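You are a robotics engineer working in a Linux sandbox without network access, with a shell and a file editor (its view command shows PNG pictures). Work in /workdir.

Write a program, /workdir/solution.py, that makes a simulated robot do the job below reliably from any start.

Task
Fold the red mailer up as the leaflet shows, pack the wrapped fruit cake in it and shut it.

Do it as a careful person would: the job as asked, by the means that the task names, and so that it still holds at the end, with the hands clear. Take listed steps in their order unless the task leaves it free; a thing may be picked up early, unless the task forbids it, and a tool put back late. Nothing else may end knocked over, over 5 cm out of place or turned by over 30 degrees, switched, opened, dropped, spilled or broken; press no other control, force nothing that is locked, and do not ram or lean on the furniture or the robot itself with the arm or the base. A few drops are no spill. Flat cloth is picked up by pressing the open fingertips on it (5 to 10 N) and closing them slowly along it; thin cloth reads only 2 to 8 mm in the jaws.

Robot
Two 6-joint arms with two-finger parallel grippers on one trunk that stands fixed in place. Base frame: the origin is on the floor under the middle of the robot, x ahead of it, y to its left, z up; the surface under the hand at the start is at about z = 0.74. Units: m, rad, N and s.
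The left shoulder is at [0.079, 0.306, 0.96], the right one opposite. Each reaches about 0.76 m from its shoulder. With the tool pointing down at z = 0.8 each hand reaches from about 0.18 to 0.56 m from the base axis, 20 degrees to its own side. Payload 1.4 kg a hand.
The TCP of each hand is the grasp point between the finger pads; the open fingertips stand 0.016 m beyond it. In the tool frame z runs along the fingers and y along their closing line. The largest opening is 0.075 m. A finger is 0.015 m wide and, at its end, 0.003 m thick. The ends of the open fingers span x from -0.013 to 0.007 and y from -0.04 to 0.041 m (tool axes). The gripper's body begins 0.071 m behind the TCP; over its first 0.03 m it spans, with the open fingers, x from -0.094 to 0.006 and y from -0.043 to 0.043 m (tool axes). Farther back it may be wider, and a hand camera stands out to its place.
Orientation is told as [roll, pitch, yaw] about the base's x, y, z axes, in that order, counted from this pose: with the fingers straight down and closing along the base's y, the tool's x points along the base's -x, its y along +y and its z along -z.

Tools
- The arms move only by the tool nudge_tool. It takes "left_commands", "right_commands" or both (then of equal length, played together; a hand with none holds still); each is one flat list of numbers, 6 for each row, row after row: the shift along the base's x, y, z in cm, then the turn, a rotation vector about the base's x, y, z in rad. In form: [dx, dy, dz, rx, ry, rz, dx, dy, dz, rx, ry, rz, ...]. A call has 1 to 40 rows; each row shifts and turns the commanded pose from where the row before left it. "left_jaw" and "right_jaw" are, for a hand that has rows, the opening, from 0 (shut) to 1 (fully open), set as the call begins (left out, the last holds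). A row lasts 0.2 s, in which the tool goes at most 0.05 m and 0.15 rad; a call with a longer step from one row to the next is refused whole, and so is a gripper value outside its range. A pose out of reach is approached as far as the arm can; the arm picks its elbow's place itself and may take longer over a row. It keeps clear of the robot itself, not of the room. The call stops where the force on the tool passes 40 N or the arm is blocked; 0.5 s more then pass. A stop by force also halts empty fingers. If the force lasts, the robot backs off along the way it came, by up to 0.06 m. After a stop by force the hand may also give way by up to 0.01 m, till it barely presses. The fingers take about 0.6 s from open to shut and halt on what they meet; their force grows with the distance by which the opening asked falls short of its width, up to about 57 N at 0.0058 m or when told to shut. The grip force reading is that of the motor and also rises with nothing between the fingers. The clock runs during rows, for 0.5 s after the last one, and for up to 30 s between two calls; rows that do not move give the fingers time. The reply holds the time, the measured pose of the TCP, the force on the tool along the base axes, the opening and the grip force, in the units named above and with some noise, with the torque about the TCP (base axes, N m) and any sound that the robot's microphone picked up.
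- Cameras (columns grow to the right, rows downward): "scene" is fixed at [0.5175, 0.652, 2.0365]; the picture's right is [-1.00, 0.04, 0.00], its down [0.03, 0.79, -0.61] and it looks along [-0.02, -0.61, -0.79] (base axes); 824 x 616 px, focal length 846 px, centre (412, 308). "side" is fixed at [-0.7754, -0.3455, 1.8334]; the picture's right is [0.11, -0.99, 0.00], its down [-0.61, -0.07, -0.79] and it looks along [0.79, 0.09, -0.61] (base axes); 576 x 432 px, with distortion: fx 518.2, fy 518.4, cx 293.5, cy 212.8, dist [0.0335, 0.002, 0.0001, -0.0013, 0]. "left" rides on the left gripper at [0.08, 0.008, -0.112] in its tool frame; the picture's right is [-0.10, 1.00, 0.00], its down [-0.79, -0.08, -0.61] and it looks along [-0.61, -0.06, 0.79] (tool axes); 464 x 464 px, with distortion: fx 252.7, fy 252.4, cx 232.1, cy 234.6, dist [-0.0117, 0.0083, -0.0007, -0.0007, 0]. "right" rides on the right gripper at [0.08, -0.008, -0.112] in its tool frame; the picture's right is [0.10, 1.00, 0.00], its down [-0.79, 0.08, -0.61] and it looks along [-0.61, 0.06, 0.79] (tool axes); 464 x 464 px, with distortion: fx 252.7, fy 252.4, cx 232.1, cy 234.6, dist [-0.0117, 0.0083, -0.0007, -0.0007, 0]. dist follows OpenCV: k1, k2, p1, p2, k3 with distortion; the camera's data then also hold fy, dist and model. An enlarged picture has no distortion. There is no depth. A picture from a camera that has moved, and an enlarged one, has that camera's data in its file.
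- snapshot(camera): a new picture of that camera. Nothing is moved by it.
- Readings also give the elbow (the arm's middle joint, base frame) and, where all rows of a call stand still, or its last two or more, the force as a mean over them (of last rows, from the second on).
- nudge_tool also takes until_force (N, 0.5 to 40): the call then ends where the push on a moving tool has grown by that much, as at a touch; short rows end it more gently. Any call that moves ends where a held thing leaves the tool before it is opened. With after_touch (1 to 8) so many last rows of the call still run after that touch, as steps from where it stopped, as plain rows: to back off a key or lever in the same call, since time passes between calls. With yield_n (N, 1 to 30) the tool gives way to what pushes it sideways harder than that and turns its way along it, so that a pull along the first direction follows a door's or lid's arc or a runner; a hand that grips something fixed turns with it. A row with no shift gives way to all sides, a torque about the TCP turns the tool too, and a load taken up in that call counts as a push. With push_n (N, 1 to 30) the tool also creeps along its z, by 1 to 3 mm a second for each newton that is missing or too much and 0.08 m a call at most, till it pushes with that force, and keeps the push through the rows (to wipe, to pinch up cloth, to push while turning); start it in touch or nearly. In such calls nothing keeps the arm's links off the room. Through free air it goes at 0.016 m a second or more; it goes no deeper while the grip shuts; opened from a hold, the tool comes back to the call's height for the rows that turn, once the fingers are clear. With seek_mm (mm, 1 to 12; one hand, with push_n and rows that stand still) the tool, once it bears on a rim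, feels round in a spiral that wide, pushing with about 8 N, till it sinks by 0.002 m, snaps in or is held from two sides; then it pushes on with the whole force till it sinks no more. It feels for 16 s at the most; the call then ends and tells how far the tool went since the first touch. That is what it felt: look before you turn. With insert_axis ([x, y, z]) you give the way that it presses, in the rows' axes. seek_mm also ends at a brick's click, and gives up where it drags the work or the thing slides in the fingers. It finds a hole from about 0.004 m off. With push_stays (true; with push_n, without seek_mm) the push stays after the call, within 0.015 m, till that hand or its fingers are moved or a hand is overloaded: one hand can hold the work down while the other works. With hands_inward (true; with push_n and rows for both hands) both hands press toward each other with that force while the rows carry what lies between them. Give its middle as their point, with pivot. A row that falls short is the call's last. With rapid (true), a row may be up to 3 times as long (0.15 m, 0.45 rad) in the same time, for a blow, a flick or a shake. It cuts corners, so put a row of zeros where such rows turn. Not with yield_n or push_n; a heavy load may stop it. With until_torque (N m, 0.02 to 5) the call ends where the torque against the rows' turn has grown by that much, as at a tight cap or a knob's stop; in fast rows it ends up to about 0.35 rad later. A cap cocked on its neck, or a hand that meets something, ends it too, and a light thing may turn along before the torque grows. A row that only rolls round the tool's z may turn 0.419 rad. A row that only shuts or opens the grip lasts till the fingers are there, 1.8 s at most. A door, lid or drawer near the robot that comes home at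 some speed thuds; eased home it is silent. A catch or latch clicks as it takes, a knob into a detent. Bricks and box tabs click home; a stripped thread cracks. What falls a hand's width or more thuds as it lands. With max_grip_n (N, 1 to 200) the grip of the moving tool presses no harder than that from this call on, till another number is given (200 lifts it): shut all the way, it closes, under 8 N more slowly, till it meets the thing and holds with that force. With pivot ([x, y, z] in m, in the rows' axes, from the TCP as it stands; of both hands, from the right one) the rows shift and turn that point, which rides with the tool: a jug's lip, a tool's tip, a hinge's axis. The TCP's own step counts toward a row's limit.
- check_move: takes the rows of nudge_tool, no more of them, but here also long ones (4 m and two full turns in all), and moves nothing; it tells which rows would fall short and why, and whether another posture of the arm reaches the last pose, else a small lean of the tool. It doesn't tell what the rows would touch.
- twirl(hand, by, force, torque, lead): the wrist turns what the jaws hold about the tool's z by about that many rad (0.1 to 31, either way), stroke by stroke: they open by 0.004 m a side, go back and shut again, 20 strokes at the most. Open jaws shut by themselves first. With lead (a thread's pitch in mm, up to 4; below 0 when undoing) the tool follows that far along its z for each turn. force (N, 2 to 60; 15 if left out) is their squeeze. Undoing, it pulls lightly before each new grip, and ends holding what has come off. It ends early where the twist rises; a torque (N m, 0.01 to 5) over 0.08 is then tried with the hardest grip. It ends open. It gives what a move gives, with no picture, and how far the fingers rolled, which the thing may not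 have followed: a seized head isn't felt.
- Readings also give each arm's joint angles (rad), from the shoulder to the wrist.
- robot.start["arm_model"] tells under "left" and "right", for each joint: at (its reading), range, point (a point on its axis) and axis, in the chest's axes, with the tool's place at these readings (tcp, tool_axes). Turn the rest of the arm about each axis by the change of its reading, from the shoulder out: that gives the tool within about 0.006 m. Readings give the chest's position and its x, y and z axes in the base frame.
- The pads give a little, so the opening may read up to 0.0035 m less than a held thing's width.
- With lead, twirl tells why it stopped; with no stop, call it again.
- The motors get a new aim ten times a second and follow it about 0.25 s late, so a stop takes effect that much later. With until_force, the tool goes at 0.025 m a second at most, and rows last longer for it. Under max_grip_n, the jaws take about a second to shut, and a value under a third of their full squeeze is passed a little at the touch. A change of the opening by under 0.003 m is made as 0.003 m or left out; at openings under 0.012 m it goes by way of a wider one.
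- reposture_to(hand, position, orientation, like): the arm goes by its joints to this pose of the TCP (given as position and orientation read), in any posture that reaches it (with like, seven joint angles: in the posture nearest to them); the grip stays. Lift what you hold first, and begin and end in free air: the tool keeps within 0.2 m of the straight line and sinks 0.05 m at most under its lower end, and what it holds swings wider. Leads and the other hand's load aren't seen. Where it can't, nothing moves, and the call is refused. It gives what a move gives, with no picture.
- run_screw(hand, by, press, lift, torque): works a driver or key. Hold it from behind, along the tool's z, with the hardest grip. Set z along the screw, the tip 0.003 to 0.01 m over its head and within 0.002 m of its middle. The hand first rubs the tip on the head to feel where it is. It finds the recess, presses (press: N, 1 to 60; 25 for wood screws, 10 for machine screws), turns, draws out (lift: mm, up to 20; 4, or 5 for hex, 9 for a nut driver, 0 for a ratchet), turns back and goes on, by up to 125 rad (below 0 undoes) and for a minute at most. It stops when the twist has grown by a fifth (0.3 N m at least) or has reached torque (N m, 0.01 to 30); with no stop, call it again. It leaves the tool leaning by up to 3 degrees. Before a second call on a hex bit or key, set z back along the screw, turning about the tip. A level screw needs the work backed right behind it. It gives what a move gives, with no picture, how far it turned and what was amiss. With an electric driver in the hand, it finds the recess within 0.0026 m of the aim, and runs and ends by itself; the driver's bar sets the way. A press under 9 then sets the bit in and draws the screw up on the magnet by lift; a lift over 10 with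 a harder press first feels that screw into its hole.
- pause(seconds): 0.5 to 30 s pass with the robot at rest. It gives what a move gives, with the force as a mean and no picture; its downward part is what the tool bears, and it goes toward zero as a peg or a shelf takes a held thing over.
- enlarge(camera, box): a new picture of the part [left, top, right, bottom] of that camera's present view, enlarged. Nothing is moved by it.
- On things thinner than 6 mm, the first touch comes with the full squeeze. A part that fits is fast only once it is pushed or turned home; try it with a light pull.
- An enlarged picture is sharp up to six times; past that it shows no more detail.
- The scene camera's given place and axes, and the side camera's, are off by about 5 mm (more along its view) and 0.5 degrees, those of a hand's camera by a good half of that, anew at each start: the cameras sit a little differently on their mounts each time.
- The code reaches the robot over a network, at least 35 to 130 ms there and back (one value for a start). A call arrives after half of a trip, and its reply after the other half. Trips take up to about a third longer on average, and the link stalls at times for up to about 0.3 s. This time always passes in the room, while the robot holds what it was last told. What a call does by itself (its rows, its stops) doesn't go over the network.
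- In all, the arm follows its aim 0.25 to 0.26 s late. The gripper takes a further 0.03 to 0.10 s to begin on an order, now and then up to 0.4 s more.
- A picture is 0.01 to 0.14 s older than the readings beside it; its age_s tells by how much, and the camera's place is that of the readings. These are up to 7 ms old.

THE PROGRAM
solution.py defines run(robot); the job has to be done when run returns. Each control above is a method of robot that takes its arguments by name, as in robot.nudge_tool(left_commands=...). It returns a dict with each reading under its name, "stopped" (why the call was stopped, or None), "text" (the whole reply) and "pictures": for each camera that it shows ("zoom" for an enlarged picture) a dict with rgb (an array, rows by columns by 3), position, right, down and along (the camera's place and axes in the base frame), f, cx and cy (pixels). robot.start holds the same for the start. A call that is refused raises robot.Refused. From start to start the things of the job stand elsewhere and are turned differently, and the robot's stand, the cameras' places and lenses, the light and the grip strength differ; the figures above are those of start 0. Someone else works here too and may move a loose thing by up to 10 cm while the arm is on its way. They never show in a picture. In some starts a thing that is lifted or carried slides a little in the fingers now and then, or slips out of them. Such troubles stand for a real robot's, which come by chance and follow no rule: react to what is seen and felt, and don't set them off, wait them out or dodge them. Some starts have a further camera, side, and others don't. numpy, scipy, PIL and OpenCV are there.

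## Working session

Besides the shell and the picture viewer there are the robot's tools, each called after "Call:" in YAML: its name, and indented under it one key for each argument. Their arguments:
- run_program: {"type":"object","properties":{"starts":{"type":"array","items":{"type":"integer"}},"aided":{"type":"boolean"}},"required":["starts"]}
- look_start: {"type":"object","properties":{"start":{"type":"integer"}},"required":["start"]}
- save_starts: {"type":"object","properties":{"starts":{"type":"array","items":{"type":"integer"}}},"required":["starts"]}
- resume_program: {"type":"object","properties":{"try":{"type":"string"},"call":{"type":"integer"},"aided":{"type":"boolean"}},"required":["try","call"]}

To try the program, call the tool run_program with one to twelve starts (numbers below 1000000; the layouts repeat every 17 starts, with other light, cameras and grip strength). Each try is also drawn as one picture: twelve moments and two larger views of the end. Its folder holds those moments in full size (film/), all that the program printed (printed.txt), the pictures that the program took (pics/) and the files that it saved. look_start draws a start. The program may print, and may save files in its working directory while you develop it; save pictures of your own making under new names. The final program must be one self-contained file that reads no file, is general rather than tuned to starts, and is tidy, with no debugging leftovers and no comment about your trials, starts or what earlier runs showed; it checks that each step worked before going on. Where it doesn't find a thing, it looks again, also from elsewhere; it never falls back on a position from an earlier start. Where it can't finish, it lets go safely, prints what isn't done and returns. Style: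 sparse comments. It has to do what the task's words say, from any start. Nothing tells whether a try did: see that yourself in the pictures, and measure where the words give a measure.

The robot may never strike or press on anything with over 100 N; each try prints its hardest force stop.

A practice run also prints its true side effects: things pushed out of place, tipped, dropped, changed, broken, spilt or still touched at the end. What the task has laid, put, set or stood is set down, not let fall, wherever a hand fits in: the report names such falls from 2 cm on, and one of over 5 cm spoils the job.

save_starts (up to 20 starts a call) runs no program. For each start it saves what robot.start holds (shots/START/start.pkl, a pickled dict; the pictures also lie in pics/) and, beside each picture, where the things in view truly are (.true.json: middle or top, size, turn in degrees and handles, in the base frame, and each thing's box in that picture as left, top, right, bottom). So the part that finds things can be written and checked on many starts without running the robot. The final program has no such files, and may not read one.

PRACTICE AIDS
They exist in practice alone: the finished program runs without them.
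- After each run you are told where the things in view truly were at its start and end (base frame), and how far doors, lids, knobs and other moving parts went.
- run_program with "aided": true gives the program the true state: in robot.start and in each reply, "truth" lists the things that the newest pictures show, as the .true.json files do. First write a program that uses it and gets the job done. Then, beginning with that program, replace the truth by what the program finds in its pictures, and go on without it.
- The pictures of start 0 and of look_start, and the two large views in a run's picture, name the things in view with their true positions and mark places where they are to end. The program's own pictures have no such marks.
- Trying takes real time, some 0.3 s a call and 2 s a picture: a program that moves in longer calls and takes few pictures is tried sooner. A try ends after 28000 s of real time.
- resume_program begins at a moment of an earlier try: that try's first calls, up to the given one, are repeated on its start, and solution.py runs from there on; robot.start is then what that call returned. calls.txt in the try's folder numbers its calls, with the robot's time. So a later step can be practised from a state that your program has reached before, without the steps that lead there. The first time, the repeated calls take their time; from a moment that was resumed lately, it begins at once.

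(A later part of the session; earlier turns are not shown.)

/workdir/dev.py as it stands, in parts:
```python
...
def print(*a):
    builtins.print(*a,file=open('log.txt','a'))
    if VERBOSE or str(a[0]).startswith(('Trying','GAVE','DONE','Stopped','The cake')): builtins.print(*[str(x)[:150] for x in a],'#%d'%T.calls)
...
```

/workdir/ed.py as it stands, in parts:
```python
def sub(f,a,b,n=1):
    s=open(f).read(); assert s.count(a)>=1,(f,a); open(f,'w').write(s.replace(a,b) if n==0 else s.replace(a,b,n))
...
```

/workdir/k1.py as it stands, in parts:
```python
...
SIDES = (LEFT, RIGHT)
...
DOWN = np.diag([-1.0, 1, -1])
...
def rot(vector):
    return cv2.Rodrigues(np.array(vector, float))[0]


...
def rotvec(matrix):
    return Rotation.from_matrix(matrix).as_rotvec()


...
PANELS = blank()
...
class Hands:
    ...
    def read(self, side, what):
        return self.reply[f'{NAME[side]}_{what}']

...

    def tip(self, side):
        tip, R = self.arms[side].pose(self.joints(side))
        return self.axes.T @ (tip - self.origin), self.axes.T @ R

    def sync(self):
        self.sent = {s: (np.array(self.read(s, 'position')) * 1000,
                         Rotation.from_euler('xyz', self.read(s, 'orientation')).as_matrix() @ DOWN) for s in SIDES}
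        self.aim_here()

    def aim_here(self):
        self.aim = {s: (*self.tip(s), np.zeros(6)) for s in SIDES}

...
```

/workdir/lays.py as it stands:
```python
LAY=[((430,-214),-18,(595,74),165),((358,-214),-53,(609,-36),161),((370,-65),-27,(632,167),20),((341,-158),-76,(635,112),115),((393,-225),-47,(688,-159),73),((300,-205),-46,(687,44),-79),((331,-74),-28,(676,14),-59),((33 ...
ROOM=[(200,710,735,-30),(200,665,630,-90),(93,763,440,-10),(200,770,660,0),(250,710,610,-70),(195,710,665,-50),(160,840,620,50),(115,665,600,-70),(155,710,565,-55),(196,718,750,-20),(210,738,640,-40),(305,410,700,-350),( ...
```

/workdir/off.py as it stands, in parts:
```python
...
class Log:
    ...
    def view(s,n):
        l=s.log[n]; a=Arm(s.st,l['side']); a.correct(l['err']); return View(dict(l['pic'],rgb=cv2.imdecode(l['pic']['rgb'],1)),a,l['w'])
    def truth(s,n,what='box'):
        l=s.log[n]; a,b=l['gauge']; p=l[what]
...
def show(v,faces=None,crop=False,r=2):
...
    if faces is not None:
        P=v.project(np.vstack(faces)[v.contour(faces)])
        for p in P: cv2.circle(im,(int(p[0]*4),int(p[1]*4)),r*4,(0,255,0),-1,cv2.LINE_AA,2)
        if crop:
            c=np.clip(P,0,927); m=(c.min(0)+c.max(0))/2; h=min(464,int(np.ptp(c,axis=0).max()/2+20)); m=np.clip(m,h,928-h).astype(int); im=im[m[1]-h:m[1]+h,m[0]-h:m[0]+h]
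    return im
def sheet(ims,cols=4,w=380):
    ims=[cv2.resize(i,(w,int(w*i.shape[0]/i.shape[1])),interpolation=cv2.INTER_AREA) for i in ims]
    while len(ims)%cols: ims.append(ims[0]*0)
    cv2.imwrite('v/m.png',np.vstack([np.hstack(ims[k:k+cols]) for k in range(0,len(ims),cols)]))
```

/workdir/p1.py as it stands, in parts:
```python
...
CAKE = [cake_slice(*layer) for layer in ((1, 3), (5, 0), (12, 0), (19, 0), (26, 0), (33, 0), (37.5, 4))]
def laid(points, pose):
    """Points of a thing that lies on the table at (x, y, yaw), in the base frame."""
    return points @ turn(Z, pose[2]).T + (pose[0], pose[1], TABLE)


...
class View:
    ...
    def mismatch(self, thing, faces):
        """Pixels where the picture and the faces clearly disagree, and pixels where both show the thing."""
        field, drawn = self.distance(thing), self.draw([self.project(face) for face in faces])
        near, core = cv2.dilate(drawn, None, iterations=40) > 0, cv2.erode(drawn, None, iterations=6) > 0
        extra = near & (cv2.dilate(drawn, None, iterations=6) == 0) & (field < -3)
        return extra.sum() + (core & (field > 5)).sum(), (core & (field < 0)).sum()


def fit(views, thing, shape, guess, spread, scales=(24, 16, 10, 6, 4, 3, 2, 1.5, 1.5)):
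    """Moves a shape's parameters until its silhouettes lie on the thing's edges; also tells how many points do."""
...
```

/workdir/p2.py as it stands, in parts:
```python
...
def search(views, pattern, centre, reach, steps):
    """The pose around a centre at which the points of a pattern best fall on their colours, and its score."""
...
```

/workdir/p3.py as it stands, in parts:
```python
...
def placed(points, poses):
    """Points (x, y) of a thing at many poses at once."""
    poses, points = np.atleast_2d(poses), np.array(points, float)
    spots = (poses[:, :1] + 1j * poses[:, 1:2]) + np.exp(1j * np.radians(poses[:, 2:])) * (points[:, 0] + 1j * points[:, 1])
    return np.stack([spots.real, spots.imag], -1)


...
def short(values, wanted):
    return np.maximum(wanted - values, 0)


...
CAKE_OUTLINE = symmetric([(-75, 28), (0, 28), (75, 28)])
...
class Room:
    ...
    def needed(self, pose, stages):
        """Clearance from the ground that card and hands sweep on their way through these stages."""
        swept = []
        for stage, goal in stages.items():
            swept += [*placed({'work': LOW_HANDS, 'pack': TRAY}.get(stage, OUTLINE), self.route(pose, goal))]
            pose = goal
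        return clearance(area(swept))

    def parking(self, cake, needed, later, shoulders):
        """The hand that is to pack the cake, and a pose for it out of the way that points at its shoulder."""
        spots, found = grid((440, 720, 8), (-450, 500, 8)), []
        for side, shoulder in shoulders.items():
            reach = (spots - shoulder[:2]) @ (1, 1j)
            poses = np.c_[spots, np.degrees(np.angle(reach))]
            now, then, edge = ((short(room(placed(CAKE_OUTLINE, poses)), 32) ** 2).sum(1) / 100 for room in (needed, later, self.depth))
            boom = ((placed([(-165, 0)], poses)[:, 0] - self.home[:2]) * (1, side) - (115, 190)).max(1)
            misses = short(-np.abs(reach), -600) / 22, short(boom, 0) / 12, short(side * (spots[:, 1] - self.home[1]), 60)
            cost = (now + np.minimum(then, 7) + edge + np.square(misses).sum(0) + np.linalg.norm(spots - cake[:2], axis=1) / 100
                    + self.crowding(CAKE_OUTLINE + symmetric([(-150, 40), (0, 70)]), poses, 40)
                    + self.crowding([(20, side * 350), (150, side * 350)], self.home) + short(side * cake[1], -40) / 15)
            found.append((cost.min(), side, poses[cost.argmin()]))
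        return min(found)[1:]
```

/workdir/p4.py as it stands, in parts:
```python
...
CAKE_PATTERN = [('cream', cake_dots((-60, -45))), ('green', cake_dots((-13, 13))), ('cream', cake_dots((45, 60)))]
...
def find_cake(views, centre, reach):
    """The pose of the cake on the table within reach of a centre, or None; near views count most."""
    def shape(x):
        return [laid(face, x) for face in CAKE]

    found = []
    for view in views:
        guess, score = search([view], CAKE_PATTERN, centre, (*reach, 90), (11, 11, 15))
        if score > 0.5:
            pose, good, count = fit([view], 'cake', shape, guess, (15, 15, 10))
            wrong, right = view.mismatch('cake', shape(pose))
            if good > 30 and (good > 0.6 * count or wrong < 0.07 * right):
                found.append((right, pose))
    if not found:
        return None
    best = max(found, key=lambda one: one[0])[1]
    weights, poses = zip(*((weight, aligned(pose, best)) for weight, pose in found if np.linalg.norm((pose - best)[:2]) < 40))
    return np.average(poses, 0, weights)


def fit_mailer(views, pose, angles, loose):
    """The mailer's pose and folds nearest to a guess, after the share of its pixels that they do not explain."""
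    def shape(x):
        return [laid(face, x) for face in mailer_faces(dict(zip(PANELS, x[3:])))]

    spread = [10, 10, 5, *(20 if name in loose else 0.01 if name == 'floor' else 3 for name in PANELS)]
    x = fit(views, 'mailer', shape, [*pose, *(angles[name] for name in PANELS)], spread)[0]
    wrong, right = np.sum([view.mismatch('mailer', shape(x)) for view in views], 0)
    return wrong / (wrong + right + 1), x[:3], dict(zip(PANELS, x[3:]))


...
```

```bash
cd /workdir && cat runs/078_start11/log.txt | cut -c1-210 | head -120
```

```text
cal 4/6 [433.7 -167.3 -29.9] true [ 434. -155.  -28.] rms 0.73
cal 8/10 [435.1 -167.8 -29.4] true [ 434. -155.  -28.] rms 0.63
   cake [629 169 -49][4.3 -0.4 -0.6]
room -1.5 308 [407 30 0] [386 -12 2] [386 -12 2]
> park_cake #30 t48
   cake [630 167 -50][5.0 -2.9 -1.2]
   shifted l[-198 0 31] e[-2 -2 -1] F[1 2 -4] w55.1 box[129 -365 20]/0 cake[-200 -5 -128]/1
   left cake l[-213 -20 107] e[0 -1 -3] F[1 1 -1] w74.9 cake[-202 -7 -128]/0
look #53 bad 0.000 [435 -169 -30] err [0.3 -1.1 -0.1]
   cake None
> slide #53 t88
   touch l[538 12 5] e[0 0 3] F[-1 0 3] w0.0
   press l[537 13 2] e[-1 1 -2] F[-2 1 14] w0.0
   touch r[333 -349 4] e[0 1 3] F[0 2 8] w0.0
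   press r[333 -348 3] e[0 2 0] F[1 0 14] w0.0
   dragged l[410 242 1] e[3 4 -3] F[4 -3 4] w0.0 r[400 -173 4] e[-7 5 1] F[0 -1 11] w0.0 box[427 -26 -8]/0
look #75 bad 0.000 [428 -25 -9] err [0.9 0.8 -0.7]
   cake [497 315 2][3.5 -1.1 -0.7]
> slide #75 t125
   touch l[462 181 3] e[1 0 2] F[0 0 4] w0.0
   press l[461 182 2] e[0 1 -1] F[1 0 15] w0.0
   touch r[396 -229 4] e[0 1 3] F[0 0 5] w0.0
   press r[395 -229 2] e[0 1 -1] F[0 1 15] w0.0
   dragged l[421 235 2] e[14 -3 0] F[4 -4 12] w0.0 r[400 -181 3] e[-7 -3 1] F[-2 -5 9] w0.0 box[415 14 -3]/0
look #97 bad 0.000 [415 15 -4] err [1.8 1.4 -0.6]
   cake [497 315 2][3.6 -1.1 -0.8]
> slide #97 t159
   touch l[430 222 3] e[0 -1 2] F[0 0 5] w0.0
   press l[430 222 3] e[0 0 0] F[0 0 14] w0.0
   touch r[400 -192 4] e[0 1 3] F[0 0 5] w0.0
   press r[401 -191 3] e[0 2 0] F[1 2 16] w0.0
   dragged l[418 233 2] e[11 -5 0] F[4 -4 12] w0.0 r[402 -180 3] e[-5 -2 1] F[-2 -6 9] w0.0 box[412 21 -2]/0
look #119 bad 0.000 [412 22 -3] err [1.7 1.0 -0.4]
   cake [497 315 2][3.6 -0.7 -0.7]
cal 15/16 [435.8 -167.4 -29.4] [411.4 21.7 -2.9] true [405.  33.  -1.] rms 0.73
room -1.5 308 [407 42 -2] [386 -12 2] [386 -12 2]
look #167 bad 0.000 [413 21 -3] err [1.2 -0.5 0.0]
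   cake [496 313 2][-0.3 -2.8 0.4]
> fold_front_wall 1 156 #167 t263
   touch r[19 15 3] e[-1 0 2] F[1 -1 4] w0.0
   press r[18 11 -3] e[-2 -4 -4] F[-1 -1 24] w0.0
   edge l[-123 82 -20] e[0 4 0] F[-10 0 6] w0.0
   TROUBLE arc stopped in row 2 (right hand): the force on the tool passed its limit at 40 N (the readings are from after the stop); the commanded pose is now the measured one l[-126 84 -21] e[0 0 0] F[0 0 0] w
Trying again: stopped in row 2 (right hand): the force on the tool passed its limit at 40 N (the readings are from after the stop); the commanded pose is now the measured one
look #191 bad 0.000 [413 22 -3] err [1.0 0.2 0.5] fr=0(1) Lfe=1(0) Rfe=1(0) Ro=-5(0)
   cake [496 314 2][-0.1 -2.3 0.3]
> fold_front_wall 1 156 #191 t301
   touch r[20 6 2] e[0 -9 1] F[1 -4 12] w0.0
   press r[15 0 -8] e[-5 -15 -9] F[0 -4 30] w0.0
   edge l[-122 81 -21] e[1 3 -1] F[-11 1 7] w0.0
   arc l[-23 82 31] e[-6 4 3] F[-5 1 16] w0.0 Rfe=-16 fr=143 Lfe=-16
   off l[-74 77 50] e[4 -1 1] F[1 1 -1] w0.0 Rfe=-13 fr=87 Lfe=-13
   front done l[-74 77 111] e[4 -1 1] F[1 1 -1] w0.0 r[18 8 100] e[-2 -7 -10] F[2 1 0] w0.0 box[-1 2 -1]/0
look #214 bad 0.000 [414 23 -4] err [1.9 -0.1 0.2] fr=88(87) Lfe=-13(-13) Rfe=-13(-13) Ro=-5(0)
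   cake [496 313 2][0.2 -2.6 0.3]
> slide #214 t351
   carried l[-88 -4 28] e[4 -1 2] F[-1 1 0] w2.3 box[-22 -35 6]/0
   let go l[-90 9 100] e[5 0 1] F[0 0 -1] w28.1
look #234 bad 0.000 [392 -11 2] err [1.5 -0.9 -0.1] Ro=-6(0)
   cake [495 313 2][-0.8 -3.2 0.4]
> break_back_crease 1 #234 t378
   touch r[94 -62 3] e[-1 -7 1] F[-6 -3 18] w0.0 box[4 1 -1]/0
   press r[88 -67 -7] e[-7 -12 -10] F[-6 -3 35] w0.0
   swung l[26 54 135] e[2 4 -3] F[-9 1 -10] w2.7 box[42 6 -5]/57 Ro=2 fr=52 ba=56 <the right wrist leant on something, up to 8 N>
   eased l[-20 53 95] e[10 3 -1] F[2 3 -1] w2.3 box[21 4 -3]/33 fr=74 ba=33 <the right wrist leant on something, up to 7 N>
   released r[84 -137 140] e[-1 -7 -10] F[2 1 0] w0.0 box[19 3 -2]/33 Ro=1
   lowered l[-58 48 28] e[4 -2 2] F[1 0 2] w2.3 box[5 2 -1]/0 fr=87 ba=25
   let go l[-62 100 134] e[4 -1 0] F[-2 0 -1] w74.9 box[10 2 -1]/24 fr=85
look #262 bad 0.000 [398 -9 2] err [-3.6 -0.7 0.5] fl=23(0) fr=86(85) ba=20(24)
   cake [495 313 2][-0.6 -3.4 0.3]
> break_back_crease 1 #262 t429
   touch r[94 -61 3] e[-1 -6 1] F[-7 -4 17] w0.0 box[19 3 -1]/21 Ro=3 fr=64 ba=21
   press r[88 -67 -8] e[-7 -12 -10] F[-7 -3 37] w0.0
   swung l[62 55 162] e[3 5 -13] F[-7 -4 -18] w4.2 box[77 15 -15]/55 Ro=11 fr=45 Rbe=15 ba=52 Rw=7 li=3 <the right wrist leant on something, up to 11 N>
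   eased l[14 53 130] e[9 3 -3] F[4 3 -1] w2.7 box[47 13 -5]/42 Ro=8 fr=64 Rbe=10 ba=41 Rw=4 li=2 <the right wrist leant on something, up to 6 N>
   released r[84 -137 142] e[-1 -7 -8] F[0 0 -1] w0.0 box[47 8 -3]/38 Ro=1 fr=69 Rbe=5 ba=34
   lowered l[-38 48 74] e[6 -2 1] F[1 0 0] w2.7 box[24 5 -1]/13 Ro=4 fr=73 ba=25 Rw=1
   let go l[-45 99 181] e[5 -2 0] F[0 1 -1] w74.9 box[28 6 0]/24 Ro=1 li=0
look #290 bad 0.000 [423 -2 2] err [-2.9 -0.6 -0.3] fl=23(0) fr=75(73) ba=20(24)
   cake [495 313 2][-0.8 -3.0 0.3]
> slide #290 t481
   carried l[-82 31 72] e[4 -1 -1] F[1 -1 0] w2.3 box[-16 -5 -1]/19 fr=55 ba=22
   let go l[-100 45 144] e[4 1 0] F[0 0 -2] w28.5 box[-19 -4 -1]/22 fr=67
look #310 bad 0.000 [401 -8 1] err [-2.6 -0.8 0.3] fl=21(0)
   cake [495 313 2][-0.7 -3.0 0.3]
> break_back_crease 1 #310 t510
   touch r[93 -62 2] e[-2 -7 0] F[-7 -4 18] w0.4 box[21 3 -1]/18 Ro=3 fr=50 ba=18
   press r[87 -67 -8] e[-8 -12 -10] F[-7 -2 36] w0.0
   swung l[44 52 163] e[-5 2 -13] F[-8 -2 -22] w3.0 box[65 11 -7]/58 Ro=7 fr=34 Rbe=10 ba=55 Rw=6 li=3 <the right wrist leant on something, up to 6 N>
   eased l[4 53 133] e[9 3 -1] F[5 1 -4] w2.7 box[46 10 -1]/48 Ro=5 fr=41 Rbe=7 ba=48 Rw=1 li=0 <the right wrist leant on something, up to 5 N>
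   released r[82 -138 141] e[-3 -8 -9] F[0 0 -1] w0.0 box[46 8 0]/39 Ro=1 fr=51 Rbe=6 ba=33
   lowered l[-50 50 70] e[3 0 1] F[1 -1 0] w2.7 box[21 4 0]/16 ba=25
   let go l[-88 99 172] e[4 -2 0] F[0 0 -1] w74.9 box[25 4 0]/25 fr=55
look #338 bad 0.000 [422 -4 2] err [-3.7 -1.0 0.6] fl=24(0) fr=57(55) ba=21(25)
   cake [495 313 2][-0.6 -3.3 0.0]
> slide #338 t562
   touch l[418 204 3] e[3 0 2] F[0 0 2] w0.0 box[419 -3 1]/1 fr=58 Lfe=-11
   press l[417 203 1] e[2 -1 -1] F[-1 0 10] w0.0 Rfe=-11 fr=61
   touch r[428 -219 1] e[0 -7 0] F[-3 1 21] w0.0 Ro=-1
   press r[426 -219 0] e[-2 -7 -3] F[-3 2 28] w0.0
   dragged l[385 194 1] e[6 -2 -1] F[5 1 8] w0.0 r[416 -223 -1] e[23 -3 -3] F[6 2 18] w0.0 box[408 -5 3]/0 Rfe=-9 Lfe=-8
look #360 bad 0.000 [404 -9 2] err [2.2 -0.8 -0.0]
   cake [495 312 2][-1.2 -3.6 0.4]
> break_back_crease 1 #360 t596
   touch r[96 -63 3] e[1 -8 1] F[-6 -4 15] w0.0 box[1 1 -1]/4 Ro=0 fr=56 ba=4
   press r[89 -68 -7] e[-6 -13 -10] F[-6 -3 34] w0.0
   swung l[22 50 138] e[9 0 -2] F[1 -2 -15] w2.3 box[43 3 -2]/68 fr=13 Rbe=4 ba=67
   eased l[-32 49 98] e[9 -1 1] F[4 1 -2] w2.3 box[17 3 -1]/40 fr=40 ba=40
   released r[83 -139 142] e[-2 -9 -8] F[3 0 0] w0.0
   lowered l[-69 49 24] e[5 -1 1] F[0 1 1] w2.3 box[2 2 0]/4 fr=56 ba=31
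   let go l[-121 99 120] e[5 -1 2] F[0 0 0] w74.9 box[2 3 -1]/1 fr=51
look #388 bad 0.000 [407 -7 2] err [1.9 -0.8 0.7] fr=52(51) ba=27(31)
   cake [495 313 2][-0.5 -3.1 0.3]
> crease_back_wall 1 150 #388 t647
   touch r[-2 -213 0] e[-2 -8 0] F[1 0 16] w0.0 Rfe=-8
   press r[-6 -215 -4] e[-6 -10 -4] F[2 -1 30] w0.0
   under l[278 57 63] e[6 2 2] F[0 2 1] w0.0 box[-2 0 -1]/4 Rfe=-4
   arc l[-36 54 140] e[3 -1 1] F[2 -1 2] w0.0 box[-2 0 -1]/0 Rfe=-7 ba=121 Lfe=-6 li=9
   slid l[27 54 50] e[-11 -1 2] F[-2 1 4] w0.0 Rbe=2 ba=129 li=1
   pressed l[16 53 38] e[-3 -2 7] F[0 -1 20] w0.0 Rbe=-7 ba=141 Lbe=-7
```

```bash
cd /workdir && cat runs/078_start7/log.txt | cut -c1-180 | head -70; cat t28.py; cat off.py
```

```text
cal 3/6 [332.1 -95.1 -76.8] true [ 331. -106.  -77.] rms 0.44
cal 6/11 [331.1 -98.7 -77.0] true [ 331. -106.  -77.] rms 0.72
   cake [542 68 -7][0.3 -1.1 0.5]
room -45.0 94 [356 63 -30] [392 -24 0] [392 -24 0]
> park_cake #30 t49
   cake [546 68 -7][5.2 -1.2 -0.0]
   cake None
   cake [540 72 -10][-1.1 3.2 -2.8]
Trying again: the cake was not where it had been
look #57 bad 0.001 [332 -100 -77] err [0.5 -1.2 0.1]
   cake [541 67 -8][0.1 -2.1 -0.9]
> park_cake #57 t84
   cake None
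   cake [541 72 -10][-0.3 2.3 -3.0]
Trying again: the cake was not where it had been
look #82 bad 0.000 [332 -100 -77] err [0.4 -1.3 0.2]
   cake [541 67 -9][0.1 -2.5 -1.8]
> park_cake #82 t119
   cake [547 67 -8][5.3 -2.5 -0.6]
   cake [547 68 -8][6.1 -1.0 -1.2]
   shifted r[157 -275 34] e[0 -1 2] F[3 1 -4] w55.3 box[-190 -196 -69]/0 cake[151 -276 -164]/1
   left cake r[128 -282 110] e[0 0 0] F[3 0 0] w75.0 cake[148 -277 -165]/0
look #107 bad 0.000 [332 -100 -77] err [0.4 -1.4 0.2] Rr=-5(0)
   cake [654 -223 7][0.4 3.9 0.5]
> park_cake #107 t163
   cake None
   cake [654 -226 8][-0.1 1.3 1.3]
Trying again: the cake was not where it had been
look #132 bad 0.000 [332 -100 -77] err [0.5 -1.4 0.2] Rr=-6(0) Ri=-6(0)
   cake [654 -225 9][0.3 1.6 2.5]
> park_cake #132 t196
   cake [657 -225 9][3.3 2.1 1.6]
   shifted r[5 -3 33] e[-1 0 1] F[-2 -1 -2] w55.3 cake[0 -3 177]/0
   left cake r[-21 -1 110] e[-1 0 0] F[2 0 -1] w75.0 cake[-2 -3 177]/0
look #155 bad 0.001 [332 -100 -77] err [0.6 -1.6 0.2] Rr=-7(0) Ri=-7(0)
   cake [657 -226 7][0.6 1.3 1.5]
> park_cake #155 t236
   cake [659 -229 6][3.2 -0.8 -0.2]
   cake [661 -229 6][4.6 -1.4 -0.2]
   shifted r[4 2 35] e[0 -1 3] F[-4 0 -3] w55.0 cake[-1 2 -179]/0
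   left cake r[-23 2 110] e[0 0 0] F[1 -1 0] w75.0 cake[-4 2 -179]/0
look #180 bad 0.000 [332 -100 -77] err [0.4 -1.5 0.1] Rr=-7(0) Ri=-7(0)
   cake [656 -225 8][0.4 2.7 0.6]
> park_cake #180 t277
   cake None
   cake [656 -227 8][0.1 1.1 1.0]
Trying again: the cake was not where it had been
look #205 bad 0.001 [331 -100 -77] err [0.2 -1.7 0.2] Rr=-8(0) Ri=-8(0)
   cake [656 -226 8][0.4 1.5 1.3]
> park_cake #205 t312
   cake [660 -228 7][4.0 0.2 -0.4]
   shifted r[3 1 35] e[-1 -1 3] F[-2 0 -3] w55.0 cake[-1 0 -180]/0
   left cake r[-22 0 110] e[0 -1 0] F[3 1 0] w75.0 cake[-4 0 -180]/0
look #228 bad 0.001 [332 -100 -77] err [0.4 -1.7 0.2] Rr=-8(0) Ri=-9(0) Rw=-5(0)
   cake [657 -226 7][0.7 1.6 0.5]
> park_cake #228 t352
   cake None
   cake [656 -227 8][0.1 0.8 0.9]
Trying again: the cake was not where it had been
look #253 bad 0.001 [331 -100 -77] err [0.3 -1.7 0.2] Rr=-9(0) Ri=-9(0) Rw=-6(0)
   cake [657 -227 8][0.6 1.3 0.9]
> park_cake #253 t386
   cake [660 -228 6][4.1 -0.5 -0.5]
   cake [660 -228 6][3.8 -0.4 -0.8]
   shifted r[2 1 35] e[-2 -1 3] F[-1 0 -3] w55.0 cake[-2 0 -179]/0
   left cake r[-22 1 111] e[0 0 1] F[2 -1 0] w75.0
look #278 bad 0.001 [331 -101 -77] err [0.3 -1.9 0.2] Rr=-9(0) Ri=-10(0) Rw=-5(0)
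   cake [657 -225 7][0.2 3.1 0.3]
> park_cake #278 t427
   cake [661 -227 8][4.3 1.3 1.0]
exec(open('off.py').read())
for r in ('076_start4','076_start12','076_start5'):
    L=Log(r); k=0
    for m in L.cakes[1:]:
        if m[4] is None and k<(1 if r!='076_start5' else 3):
            k+=1
            for n in m[1]:
                v=L.view(n); t=L.truth(n,'cake')[0]
                g,s=search([v],CAKE_PATTERN,m[2],(*m[3],90),(11,11,15))
                sh=lambda x: [laid(face, x) for face in CAKE]
                p,good,count=fit([v],'cake',sh,g,(15,15,10)); p2,good2,count2=fit([v],'cake',sh,t,(15,15,10))
                print(r,n,t,g,s,p,good,count,v.mismatch('cake',sh(p)),'|',p2-t,good2,count2,v.mismatch('cake',sh(p2)))
import pickle,time,sys,glob,copy
for f in 'k1 f1 p1 p2 p3 f2 p4'.split(): exec(open(f+'.py').read())
np.set_printoptions(precision=1,suppress=True,linewidth=200)
def sn(k): return k[:2] if isinstance(k,str) else 'RL'[k[1]>0]+(k[0][0]+'e' if 'ear' in k[0] else k[0][0])
class Log:
    def __init__(s,run):
        s.st,s.log,s.marks=pickle.load(open(glob.glob(f'runs/{run}*/log.pkl')[0],'rb')); s.looks=[m for m in s.marks if m[0]=='mailer']; s.cakes=[m for m in s.marks if m[0]=='cake']
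    def view(s,n):
        l=s.log[n]; a=Arm(s.st,l['side']); a.correct(l['err']); return View(dict(l['pic'],rgb=cv2.imdecode(l['pic']['rgb'],1)),a,l['w'])
    def truth(s,n,what='box'):
        l=s.log[n]; a,b=l['gauge']; p=l[what]
        return np.r_[b[:2]+turn(Z,b[2]-a[2])[:2,:2]@(p-a)[:2],p[2]+b[2]-a[2]],{k:l['ang'].get(k,0) for k in PANELS}
def faces_at(pose,ang): return [laid(f,pose) for f in mailer_faces(ang)]
def show(v,faces=None,crop=False,r=2):
    im=np.clip(v.colours()[...,::-1],0,255).astype('u1').copy(); im[v.hidden]=im[v.hidden]*0.6+(90,0,0)
    if faces is not None:
        P=v.project(np.vstack(faces)[v.contour(faces)])
        for p in P: cv2.circle(im,(int(p[0]*4),int(p[1]*4)),r*4,(0,255,0),-1,cv2.LINE_AA,2)
        if crop:
            c=np.clip(P,0,927); m=(c.min(0)+c.max(0))/2; h=min(464,int(np.ptp(c,axis=0).max()/2+20)); m=np.clip(m,h,928-h).astype(int); im=im[m[1]-h:m[1]+h,m[0]-h:m[0]+h]
    return im
def sheet(ims,cols=4,w=380):
    ims=[cv2.resize(i,(w,int(w*i.shape[0]/i.shape[1])),interpolation=cv2.INTER_AREA) for i in ims]
    while len(ims)%cols: ims.append(ims[0]*0)
    cv2.imwrite('v/m.png',np.vstack([np.hstack(ims[k:k+cols]) for k in range(0,len(ims),cols)]))
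```

```bash
cd /workdir && cat > t34.py <<'E'
exec(open('off.py').read())
ims=[]
for r in sys.argv[1:]:
    L=Log(r); k=0
    for m in L.cakes[1:]:
        if len(m[1])==1 and k<5:
            if m[4] is not None and k>0 and r!=sys.argv[1]: continue
            k+=1
            n=m[1][0]
            v=L.view(n); t=L.truth(n,'cake')[0]
            g,s=search([v],CAKE_PATTERN,m[2],(*m[3],90),(11,11,15))
            sh=lambda x: [laid(face, x) for face in CAKE]
            p,good,count=fit([v],'cake',sh,g,(15,15,10)); p2,good2,count2=fit([v],'cake',sh,t,(15,15,10))
            print(r,n,m[4] is not None,t,g,'%.2f'%s,p,good,count,v.mismatch('cake',sh(p)),'|',p2-t,good2,count2,v.mismatch('cake',sh(p2)))
            im=show(v,sh(t)); im2=im.copy(); im2[v.masks['green']]=(0,255,0); im2[v.masks['cream']]=(0,255,255); ims+=[im,im2]
sheet(ims[:12],4,380)
E
python3 t34.py 078_start7 078_start13
```

```text
078_start7 14 True [541.2  69.2 173. ] [552.5  57.1  -6.5] 1.00 [546.4  68.   -7.1] 44 120 (np.int64(34), np.int64(77241)) | [ 5.2 -0.8 -0.3] 33 122 (np.int64(0), np.int64(77275))
078_start7 15 False [541.2  69.2 173. ] [546.4  68.   -7.1] 1.00 [544.8  70.8  -7.9] 30 126 (np.int64(814), np.int64(87670)) | [ 3.6  1.6 -0.9] 30 126 (np.int64(804), np.int64(87687))
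078_start7 24 False [541.2  69.2 173. ] [540.1  61.4  -9.8] 1.00 [546.1  67.2  -7.6] 30 129 (np.int64(8), np.int64(75036)) | [ 5.2 -0.2  0.1] 33 129 (np.int64(185), np.int64(74868))
078_start7 33 True [541.2  69.2 173. ] [540.9  60.5 -10. ] 1.00 [546.6  66.7  -7.6] 35 127 (np.int64(140), np.int64(74935)) | [5.8 0.3 0.3] 42 129 (np.int64(478), np.int64(74747))
078_start7 34 True [541.2  69.2 173. ] [546.6  66.7  -7.6] 1.00 [547.3  68.2  -8.3] 32 130 (np.int64(759), np.int64(83234)) | [ 6.1 -1.  -1.2] 32 129 (np.int64(759), np.int64(83240))
078_start13 14 True [553.1 284.  -57.5] [566.2 271.5 -57.5] 1.00 [553.1 279.9 -58.5] 70 120 (np.int64(0), np.int64(76742)) | [-0.1 -4.1 -1. ] 69 119 (np.int64(0), np.int64(76775))
078_start13 141 False [608.1 334.9   8.2] [602.  332.   24.9] 0.50 [611.8 334.2   8.3] 68 97 (np.int64(0), np.int64(98546)) | [ 3.8 -0.7  0.1] 68 97 (np.int64(0), np.int64(98524))
```

View /workdir/v/m.png

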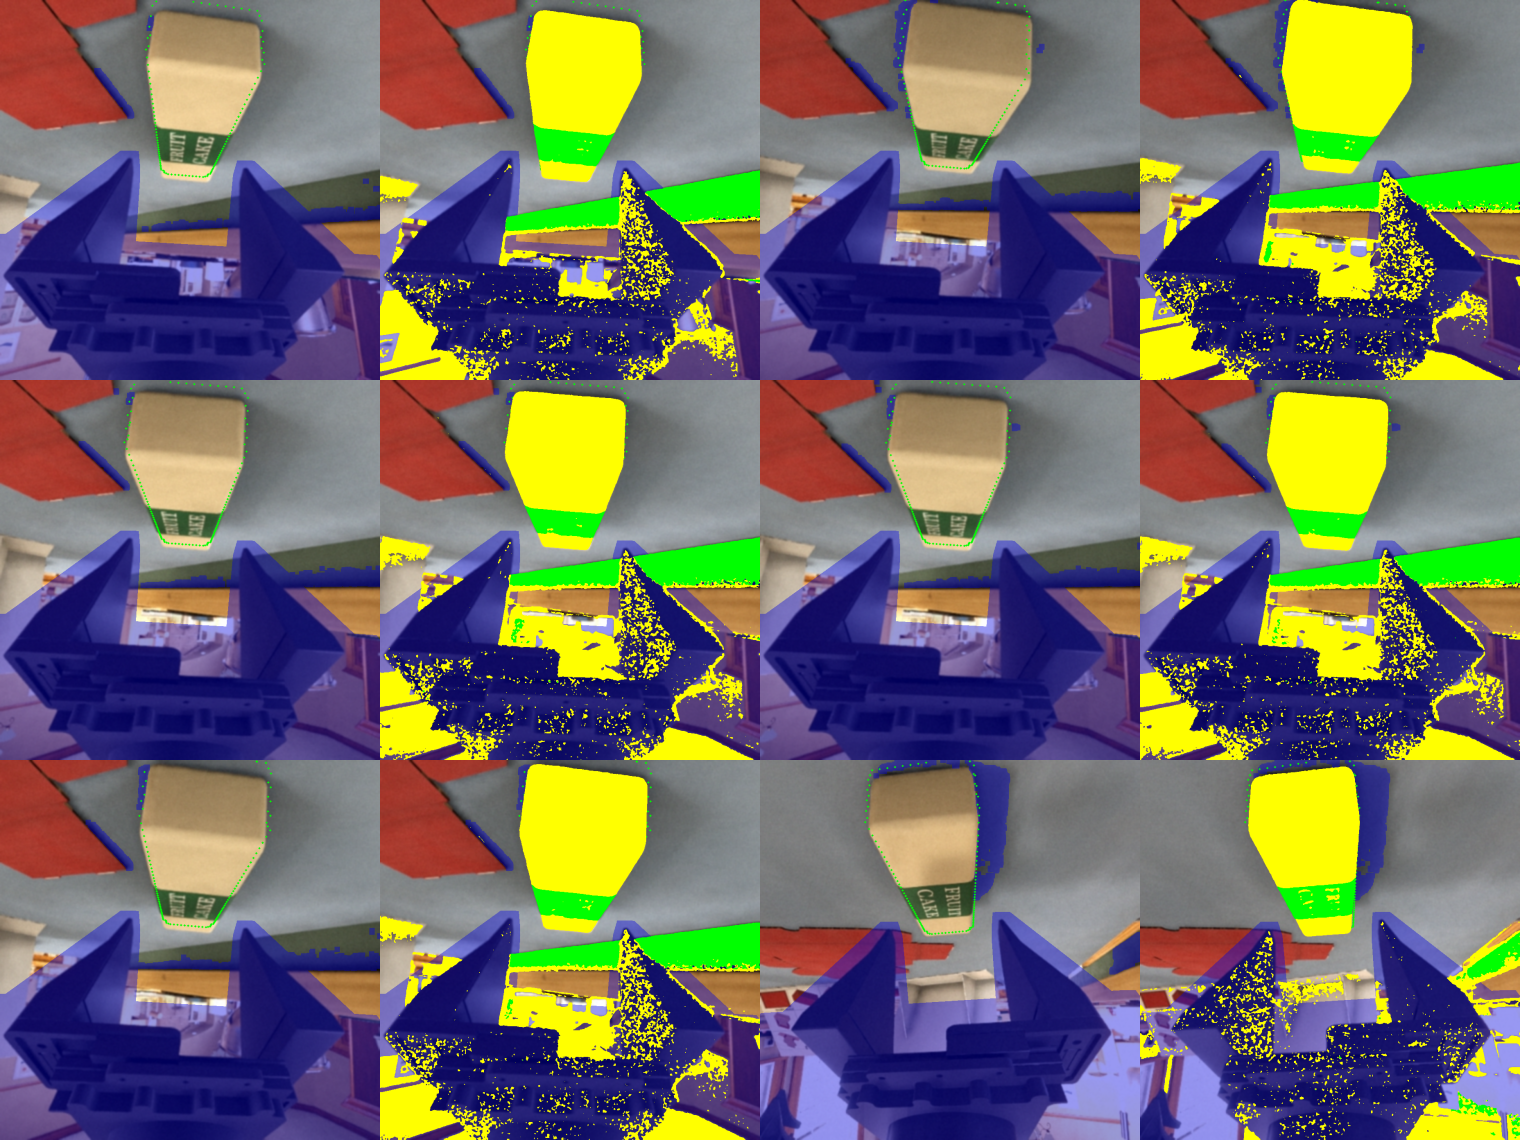

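```bash
cd /workdir && cat t31.py; cat ed.py; cat dry.py
```

```text
exec(open('off.py').read())
for r in sys.argv[1:]:
    L=Log(r); o=[]; seen=set()
    for m in L.cakes:
        if min(m[1])<0 or len(o)>25: continue
        t=L.truth(m[1][0],'cake')[0]; key=(len(m[1]),tuple(np.round(t/5)),tuple(m[3]))
        if key in seen: continue
        seen.add(key)
        p=find_cake([L.view(n) for n in m[1]],m[2],m[3])
        o.append('%d:'%len(m[1])+('-' if p is None else '%.0f/%.0f'%(np.linalg.norm((p-t)[:2]),((p-t)[2]+90)%180-90))+('' if m[4] is not None else '*'))
    print(r,*o)
def sub(f,a,b,n=1):
    s=open(f).read(); assert s.count(a)>=1,(f,a); open(f,'w').write(s.replace(a,b) if n==0 else s.replace(a,b,n))
def between(f,a,b,new):
    s=open(f).read(); i=s.index(a); j=s.index(b,i+1) if b else len(s); open(f,'w').write(s[:i]+new+s[j:])
"""dry run of the whole job with ideal arms and make-believe perception: python3 dry.py LAYOUT"""
import sys,pickle,io,contextlib
for f in 'k1 f1 p1 p2 p3 f2 p4 j1'.split(): exec(open(f+'.py').read().replace("raise Trouble('a finger slid off the card')",'pass'))
from lays import *
src=open('syn.py').read(); exec(src[src.index('def frame'):src.index('def cloud')])
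np.set_printoptions(precision=0,suppress=True,linewidth=200)
class Fake:
    def __init__(s,i):
        s.start=pickle.load(open(f'shots/{i}/start.pkl','rb')); s.arm={k:Arm(s.start,k) for k in SIDES}; s.n=0; s.t=0; s.width=3
        s.r={k:v for k,v in s.start.items() if k not in('pictures','arm_model')}; s.r.update(text='click, click',stopped=None); s.pts=[]
    def nudge_tool(s,**k):
        s.n+=1
        for h in SIDES:
            n=NAME[h]; rows=np.reshape(k.get(n+'_commands',[]),(-1,6)); assert len(rows)<=40
            p=np.array(s.r[n+'_position'])*1000; R=Rotation.from_euler('xyz',s.r[n+'_orientation']).as_matrix()@DOWN; q=None
            for w in rows:
                assert np.linalg.norm(w[:3])<=5 and np.linalg.norm(w[3:])<=.15
                p,R=p+w[:3]*10,rot(w[3:])@R; q=s.arm[h].posture(p+TIP*R[:,2],R)
                if q is None or s.arm[h].margin(q)<0: print('  BEYOND',n,s.n,p,None if q is None else '%.1f'%np.degrees(s.arm[h].margin(q)))
            s.r[n+'_position']=p/1000; s.r[n+'_orientation']=Rotation.from_matrix(R@DOWN).as_euler('xyz')
            if q is not None: j=np.zeros(7); j[JOINTS]=q; s.r[n+'_joint angles']=j
            if n+'_jaw' in k: s.r[n+'_opening']=max(k[n+'_jaw']*.075,.055 if k['max_grip_n']==5 else .003)
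        s.t+=.5+.2*max(len(k.get(NAME[h]+'_commands',[])) for h in SIDES)/6; return dict(s.r)
    def pause(s,seconds): s.t+=seconds; return dict(s.r)
Hands.say=lambda *a:None
st=lambda *a:None
_move=Hands.move
Hands.move=lambda s,paths,tag=None,**k:_move(s,paths,**k)
def dry(i):
    global find_cake,find_mailer,table_votes,Room
    room,pose,cake=synth(i); R=Fake(i); job=Job(R); E=job.eyes
    E.view=lambda side:None
    def survey(): E.overview(); E.poses=[pose]; E.circle(laid(50*X,pose))
    E.survey=survey; E.sight=lambda v:len(v); job.map_room=lambda:setattr(job,'room',room)
    find_cake=lambda v,c,r:(cake if job.cake is None else job.cake).copy()
    find_mailer=lambda v,p,a,o:(0,p,{**a,**o}); job.holds_cake=lambda:job.rig.opening(1)==64 or job.rig.opening(-1)==64
    t=job.try_to
    def try_to(action,*a,**k):
        t(action,*a,**k); n=action.__name__
        if n in('park_cake','pack_cake') and not job.packed: print(' cake',job.cake,end='')
        if n=='slide': print(' box',job.pose,end='')
    job.try_to=try_to
    global drag_hold
    if 'c' in sys.argv:
        _go=job.rig.move
        def mv(paths,tag=None,**k):
            if tag=='dragged':
                for s,path in paths.items():
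                    o=[]
                    for p,Rr,w in (path[0],path[-1]):
                        a=job.rig.arms[s]; q=job.rig.solve(s,p,Rr,18); d=lambda F:(a.chain(q+a.give(q,np.r_[F,0,0,0]))[0]+16*a.chain(q+a.give(q,np.r_[F,0,0,0]))[1][:,2]-a.chain(q)[0]-16*a.chain(q)[1][:,2])[2]
                        o+=['%s k%.1f c%.2f'%(p[:2],1/d(Z),d(Z-.6*unit(w*(1,1,0)))/d(Z))]
                    print('\n   ',NAME[s],*o,end='')
            _go(paths,**k)
        job.rig.move=mv
    _turn=rake_cake
    def turned(rig,side,path):
        g=rig.go; P=[]
        def go(side,*path,**k):
            if k.get('tag')=='raked': P.extend(p[0] for p in path)
            g(side,*path,**k)
        rig.go=go; _turn(rig,side,path); del rig.go
        s=np.sign([P[1][0],P[-1][1]]); d=(0,42,20) if len(P)==3 else (-43,14,13); print(' raked',P[1],end='')
        job.cake=job.cake+np.r_[turn(Z,job.cake[2])[:2,:2]@(s*d[:2]),d[2]*s.prod()]
    globals()['rake_cake']=turned
    print(i,end=':')
    try:
        for part in (job.set_out, job.raise_ends, job.turn_in_ears, job.lock_sides, job.pack, job.shut): part()
        print(' DONE calls',R.n,'t %.0f'%R.t)
    except Trouble as e: print(' GAVE UP',e)
    globals()['rake_cake']=_turn
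for i in sys.argv[1:]:
    if i!='c': dry(int(i))
```

```bash
cd /workdir && cat > e1.py <<'E'
exec(open('ed.py').read())
sub('p4.py',"if score > 0.5:","if score > 0.3:")
sub('p4.py',"if good > 30 and (good > 0.6 * count or wrong < 0.07 * right):","if count > 45 and (good > 0.6 * count or wrong < 0.07 * right):")
sub('p4.py',"""    return wrong / (wrong + right + 1), x[:3], dict(zip(PANELS, x[3:]))
""","""    return wrong / (wrong + right + 1), x[:3], dict(zip(PANELS, x[3:]))
""")
sub('p3.py',"""            misses = short(-np.abs(reach), -600) / 22, short(boom, 0) / 12, short(side * (spots[:, 1] - self.home[1]), 60)
""","""            misses = (short(-np.abs(reach), -600) / 22, short(boom, 0) / 12, short(side * (spots[:, 1] - self.home[1]), 60),
                      short(needed(placed(CAKE_OUTLINE, poses)).min(1), 22))
""")
sub('k1.py',"""        self.sent = {s: (np.array(self.read(s, 'position')) * 1000,
                         Rotation.from_euler('xyz', self.read(s, 'orientation')).as_matrix() @ DOWN) for s in SIDES}
        self.aim_here()
""","""        self.sent, self.rests = {s: self.reading(s) for s in SIDES}, dict.fromkeys(SIDES, 0)
        self.aim_here()

    def trim(self, side):
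        \"\"\"At rest in free air the readings scatter round the commanded pose, which a stop leaves unknown.\"\"\"
        self.rests[side] += 1
        (p0, R0), (p, R), share = self.sent[side], self.reading(side), 1 / self.rests[side]
        self.sent[side] = p0 + share * (p - p0), rot(share * rotvec(R @ R0.T)) @ R0
""")
sub('k1.py',"""    def tip(self, side):
""","""    def reading(self, side):
        return np.array(self.read(side, 'position')) * 1000, Rotation.from_euler('xyz', self.read(side, 'orientation')).as_matrix() @ DOWN

    def tip(self, side):
""")
E
python3 e1.py; sed -n 1,40p syn.py; cat lays.py | head -30; time python3 dry.py 7
```

```text
"""synthetic rooms + 3D clearances"""
exec(open('rec.py').read().split("if __name__")[0])
for f in ('p1.py','p2.py','p3.py'): exec(open(f).read())
from lays import *
def frame(i): return (heading(0),heading(90)) if i==11 else (heading(-45),heading(45))
def synth(i):
    u,v=frame(i); ue,vc,lu,lv=ROOM[i]; U,V=MAP@u,MAP@v; pose=np.r_[LAY[i][0],LAY[i][1]].astype(float); cake=np.r_[LAY[i][2],LAY[i][3]].astype(float)
    t=(U>ue)&(V<vc)&~((U>lu)&(U<lu+200)&(V<lv)&(V>lv-400))&~((U>ue+622)&(V>vc-710)&(V<vc-290))&~area([*placed(OUTLINE,pose),*placed(CAKE_OUTLINE,cake)])
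    return Room(t*5.,~t*5.,pose,cake),pose,cake
def gaps(i,P):
    u,v=frame(i); ue,vc,lu,lv=ROOM[i]; U,V,H=P@u,P@v,P[:,2]; s,c=np.sin(.44),np.cos(.44)
    a,n=(U-lu)*s+H*c,(U-lu)*c-H*s
    leaf=np.sqrt(n**2+(a-np.clip(a,0,290))**2+np.maximum(V-lv,0)**2); k=leaf.argmin(); hit=(leaf<6)
    return (leaf.min() if not hit.any() else (V[hit]-lv).min()),np.where((V>vc)&(H<110),-np.minimum(V-vc,110-H),np.hypot(np.maximum(vc-V,0),np.maximum(H-110,0))).min(),np.hypot(np.maximum(ue+622-U,0),np.maximum(V-vc+290,0)).min(),np.hypot(np.maximum(P[:,0]-170,0),np.maximum(np.maximum(np.abs(H-100)-25,np.abs(P[:,1])-420),0)).min()
def cloud(log,steps=None):
    o=[]
    for step,tag,h,a,b,w,*_ in log:
        if steps and not steps(step): continue
        for p,R in between(a,b,max(1,int(np.linalg.norm(a[0]-b[0])/20))):
            W=np.vstack([hand_points(w)[::3]@R.T+p,wrist_points(h,p,R,((390,0),))]); o.append(W[(np.abs(W[:,1])>220)|(W[:,0]>200)|(W[:,0]<-130)])
    return np.unique(np.round(np.vstack(o)/4),axis=0)*4
if __name__=='__main__':
    import time
    D=pickle.load(open('/tmp/maps.pkl','rb'))
    for i,(yes,no,p) in {}.items():
        t=time.time(); r=Room(yes,no,p,np.r_[LAY[i][2],LAY[i][3]].astype(float)); print('real',i,r.angle,'%.0f'%r.offset,ROOM[i][0],*r.goals.values(),r.lifter,'%.1fs'%(time.time()-t))
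    L={s:record(LEFT,s,s)[0] for s in SIDES}; ST_={'edge':('front',),'lift':('lift','back')}; ST_['work']=tuple({l[0] for l in L[1]}-{'front','lift','back'})
    C={(k,s):cloud(L[s],lambda n:n in ST_[k]) for k in ST_ for s in SIDES}
    for i in range(17):
        r,pose,cake=synth(i); o=[]
        for k,g in r.goals.items():
            s=r.lifter if k=='lift' else 1 if g[1]>0 else -1; m=margins([l for l in L[s] if l[0] in ST_[k]],*g)
            o+=[g,np.array(gaps(i,laid(C[k,s],g)-TABLE*Z)).clip(None,99),'|']
        need=r.needed(pose,{k:r.goals[k] for k in ('edge','lift')}); lat=r.needed(r.goals['lift'],{'work':r.home}); sh={s:AR[s].points[0] for s in SIDES}; side,spot=r.parking(cake,need,{s:AR[s].points[0] for s in SIDES}); P=placed(CAKE_OUTLINE,spot)
        print(i,NAME[r.lifter][0],*o,'cake %.0f'%need(placed(CAKE_OUTLINE,cake)).min(),NAME[side][0],spot,'%.0f %.0f %.0f'%(need(P).min(),lat(P).min(),r.clear(P).min()),r.parking(spot,lat,sh) if lat(P).min()<10 else '','route %.0f'%r.clear(placed(OUTLINE,r.route(pose,r.goals['edge'])[1:])).min())
LAY=[((430,-214),-18,(595,74),165),((358,-214),-53,(609,-36),161),((370,-65),-27,(632,167),20),((341,-158),-76,(635,112),115),((393,-225),-47,(688,-159),73),((300,-205),-46,(687,44),-79),((331,-74),-28,(676,14),-59),((331,-106),-77,(541,62),173),((315,-165),-41,(610,103),-93),((348,-250),-14,(607,118),-55),((370,-122),-16,(666,137),6),((434,-155),-28,(615,187),133),((383,39),-51,(694,6),-96),((450,-54),-75,(561,253),-61),((388,-13),-22,(745,204),-23),((429,-88),-44,(598,229),130),((302,-111),-35,(535,40),-85)]
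ROOM=[(200,710,735,-30),(200,665,630,-90),(93,763,440,-10),(200,770,660,0),(250,710,610,-70),(195,710,665,-50),(160,840,620,50),(115,665,600,-70),(155,710,565,-55),(196,718,750,-20),(210,738,640,-40),(305,410,700,-350),(120,835,430,40),(88,811,620,70),(145,860,500,100),(90,810,565,70),(100,725,500,-55)]
7: cake [656. 174. 168.] box [360.   6. -42.] box [371.  51. -28.] box [392. -24.   0.] cake [656. 174. 168.] DONE calls 432 t 1007
real	0m3.956s
user	0m4.085s
sys	0m0.176s
```

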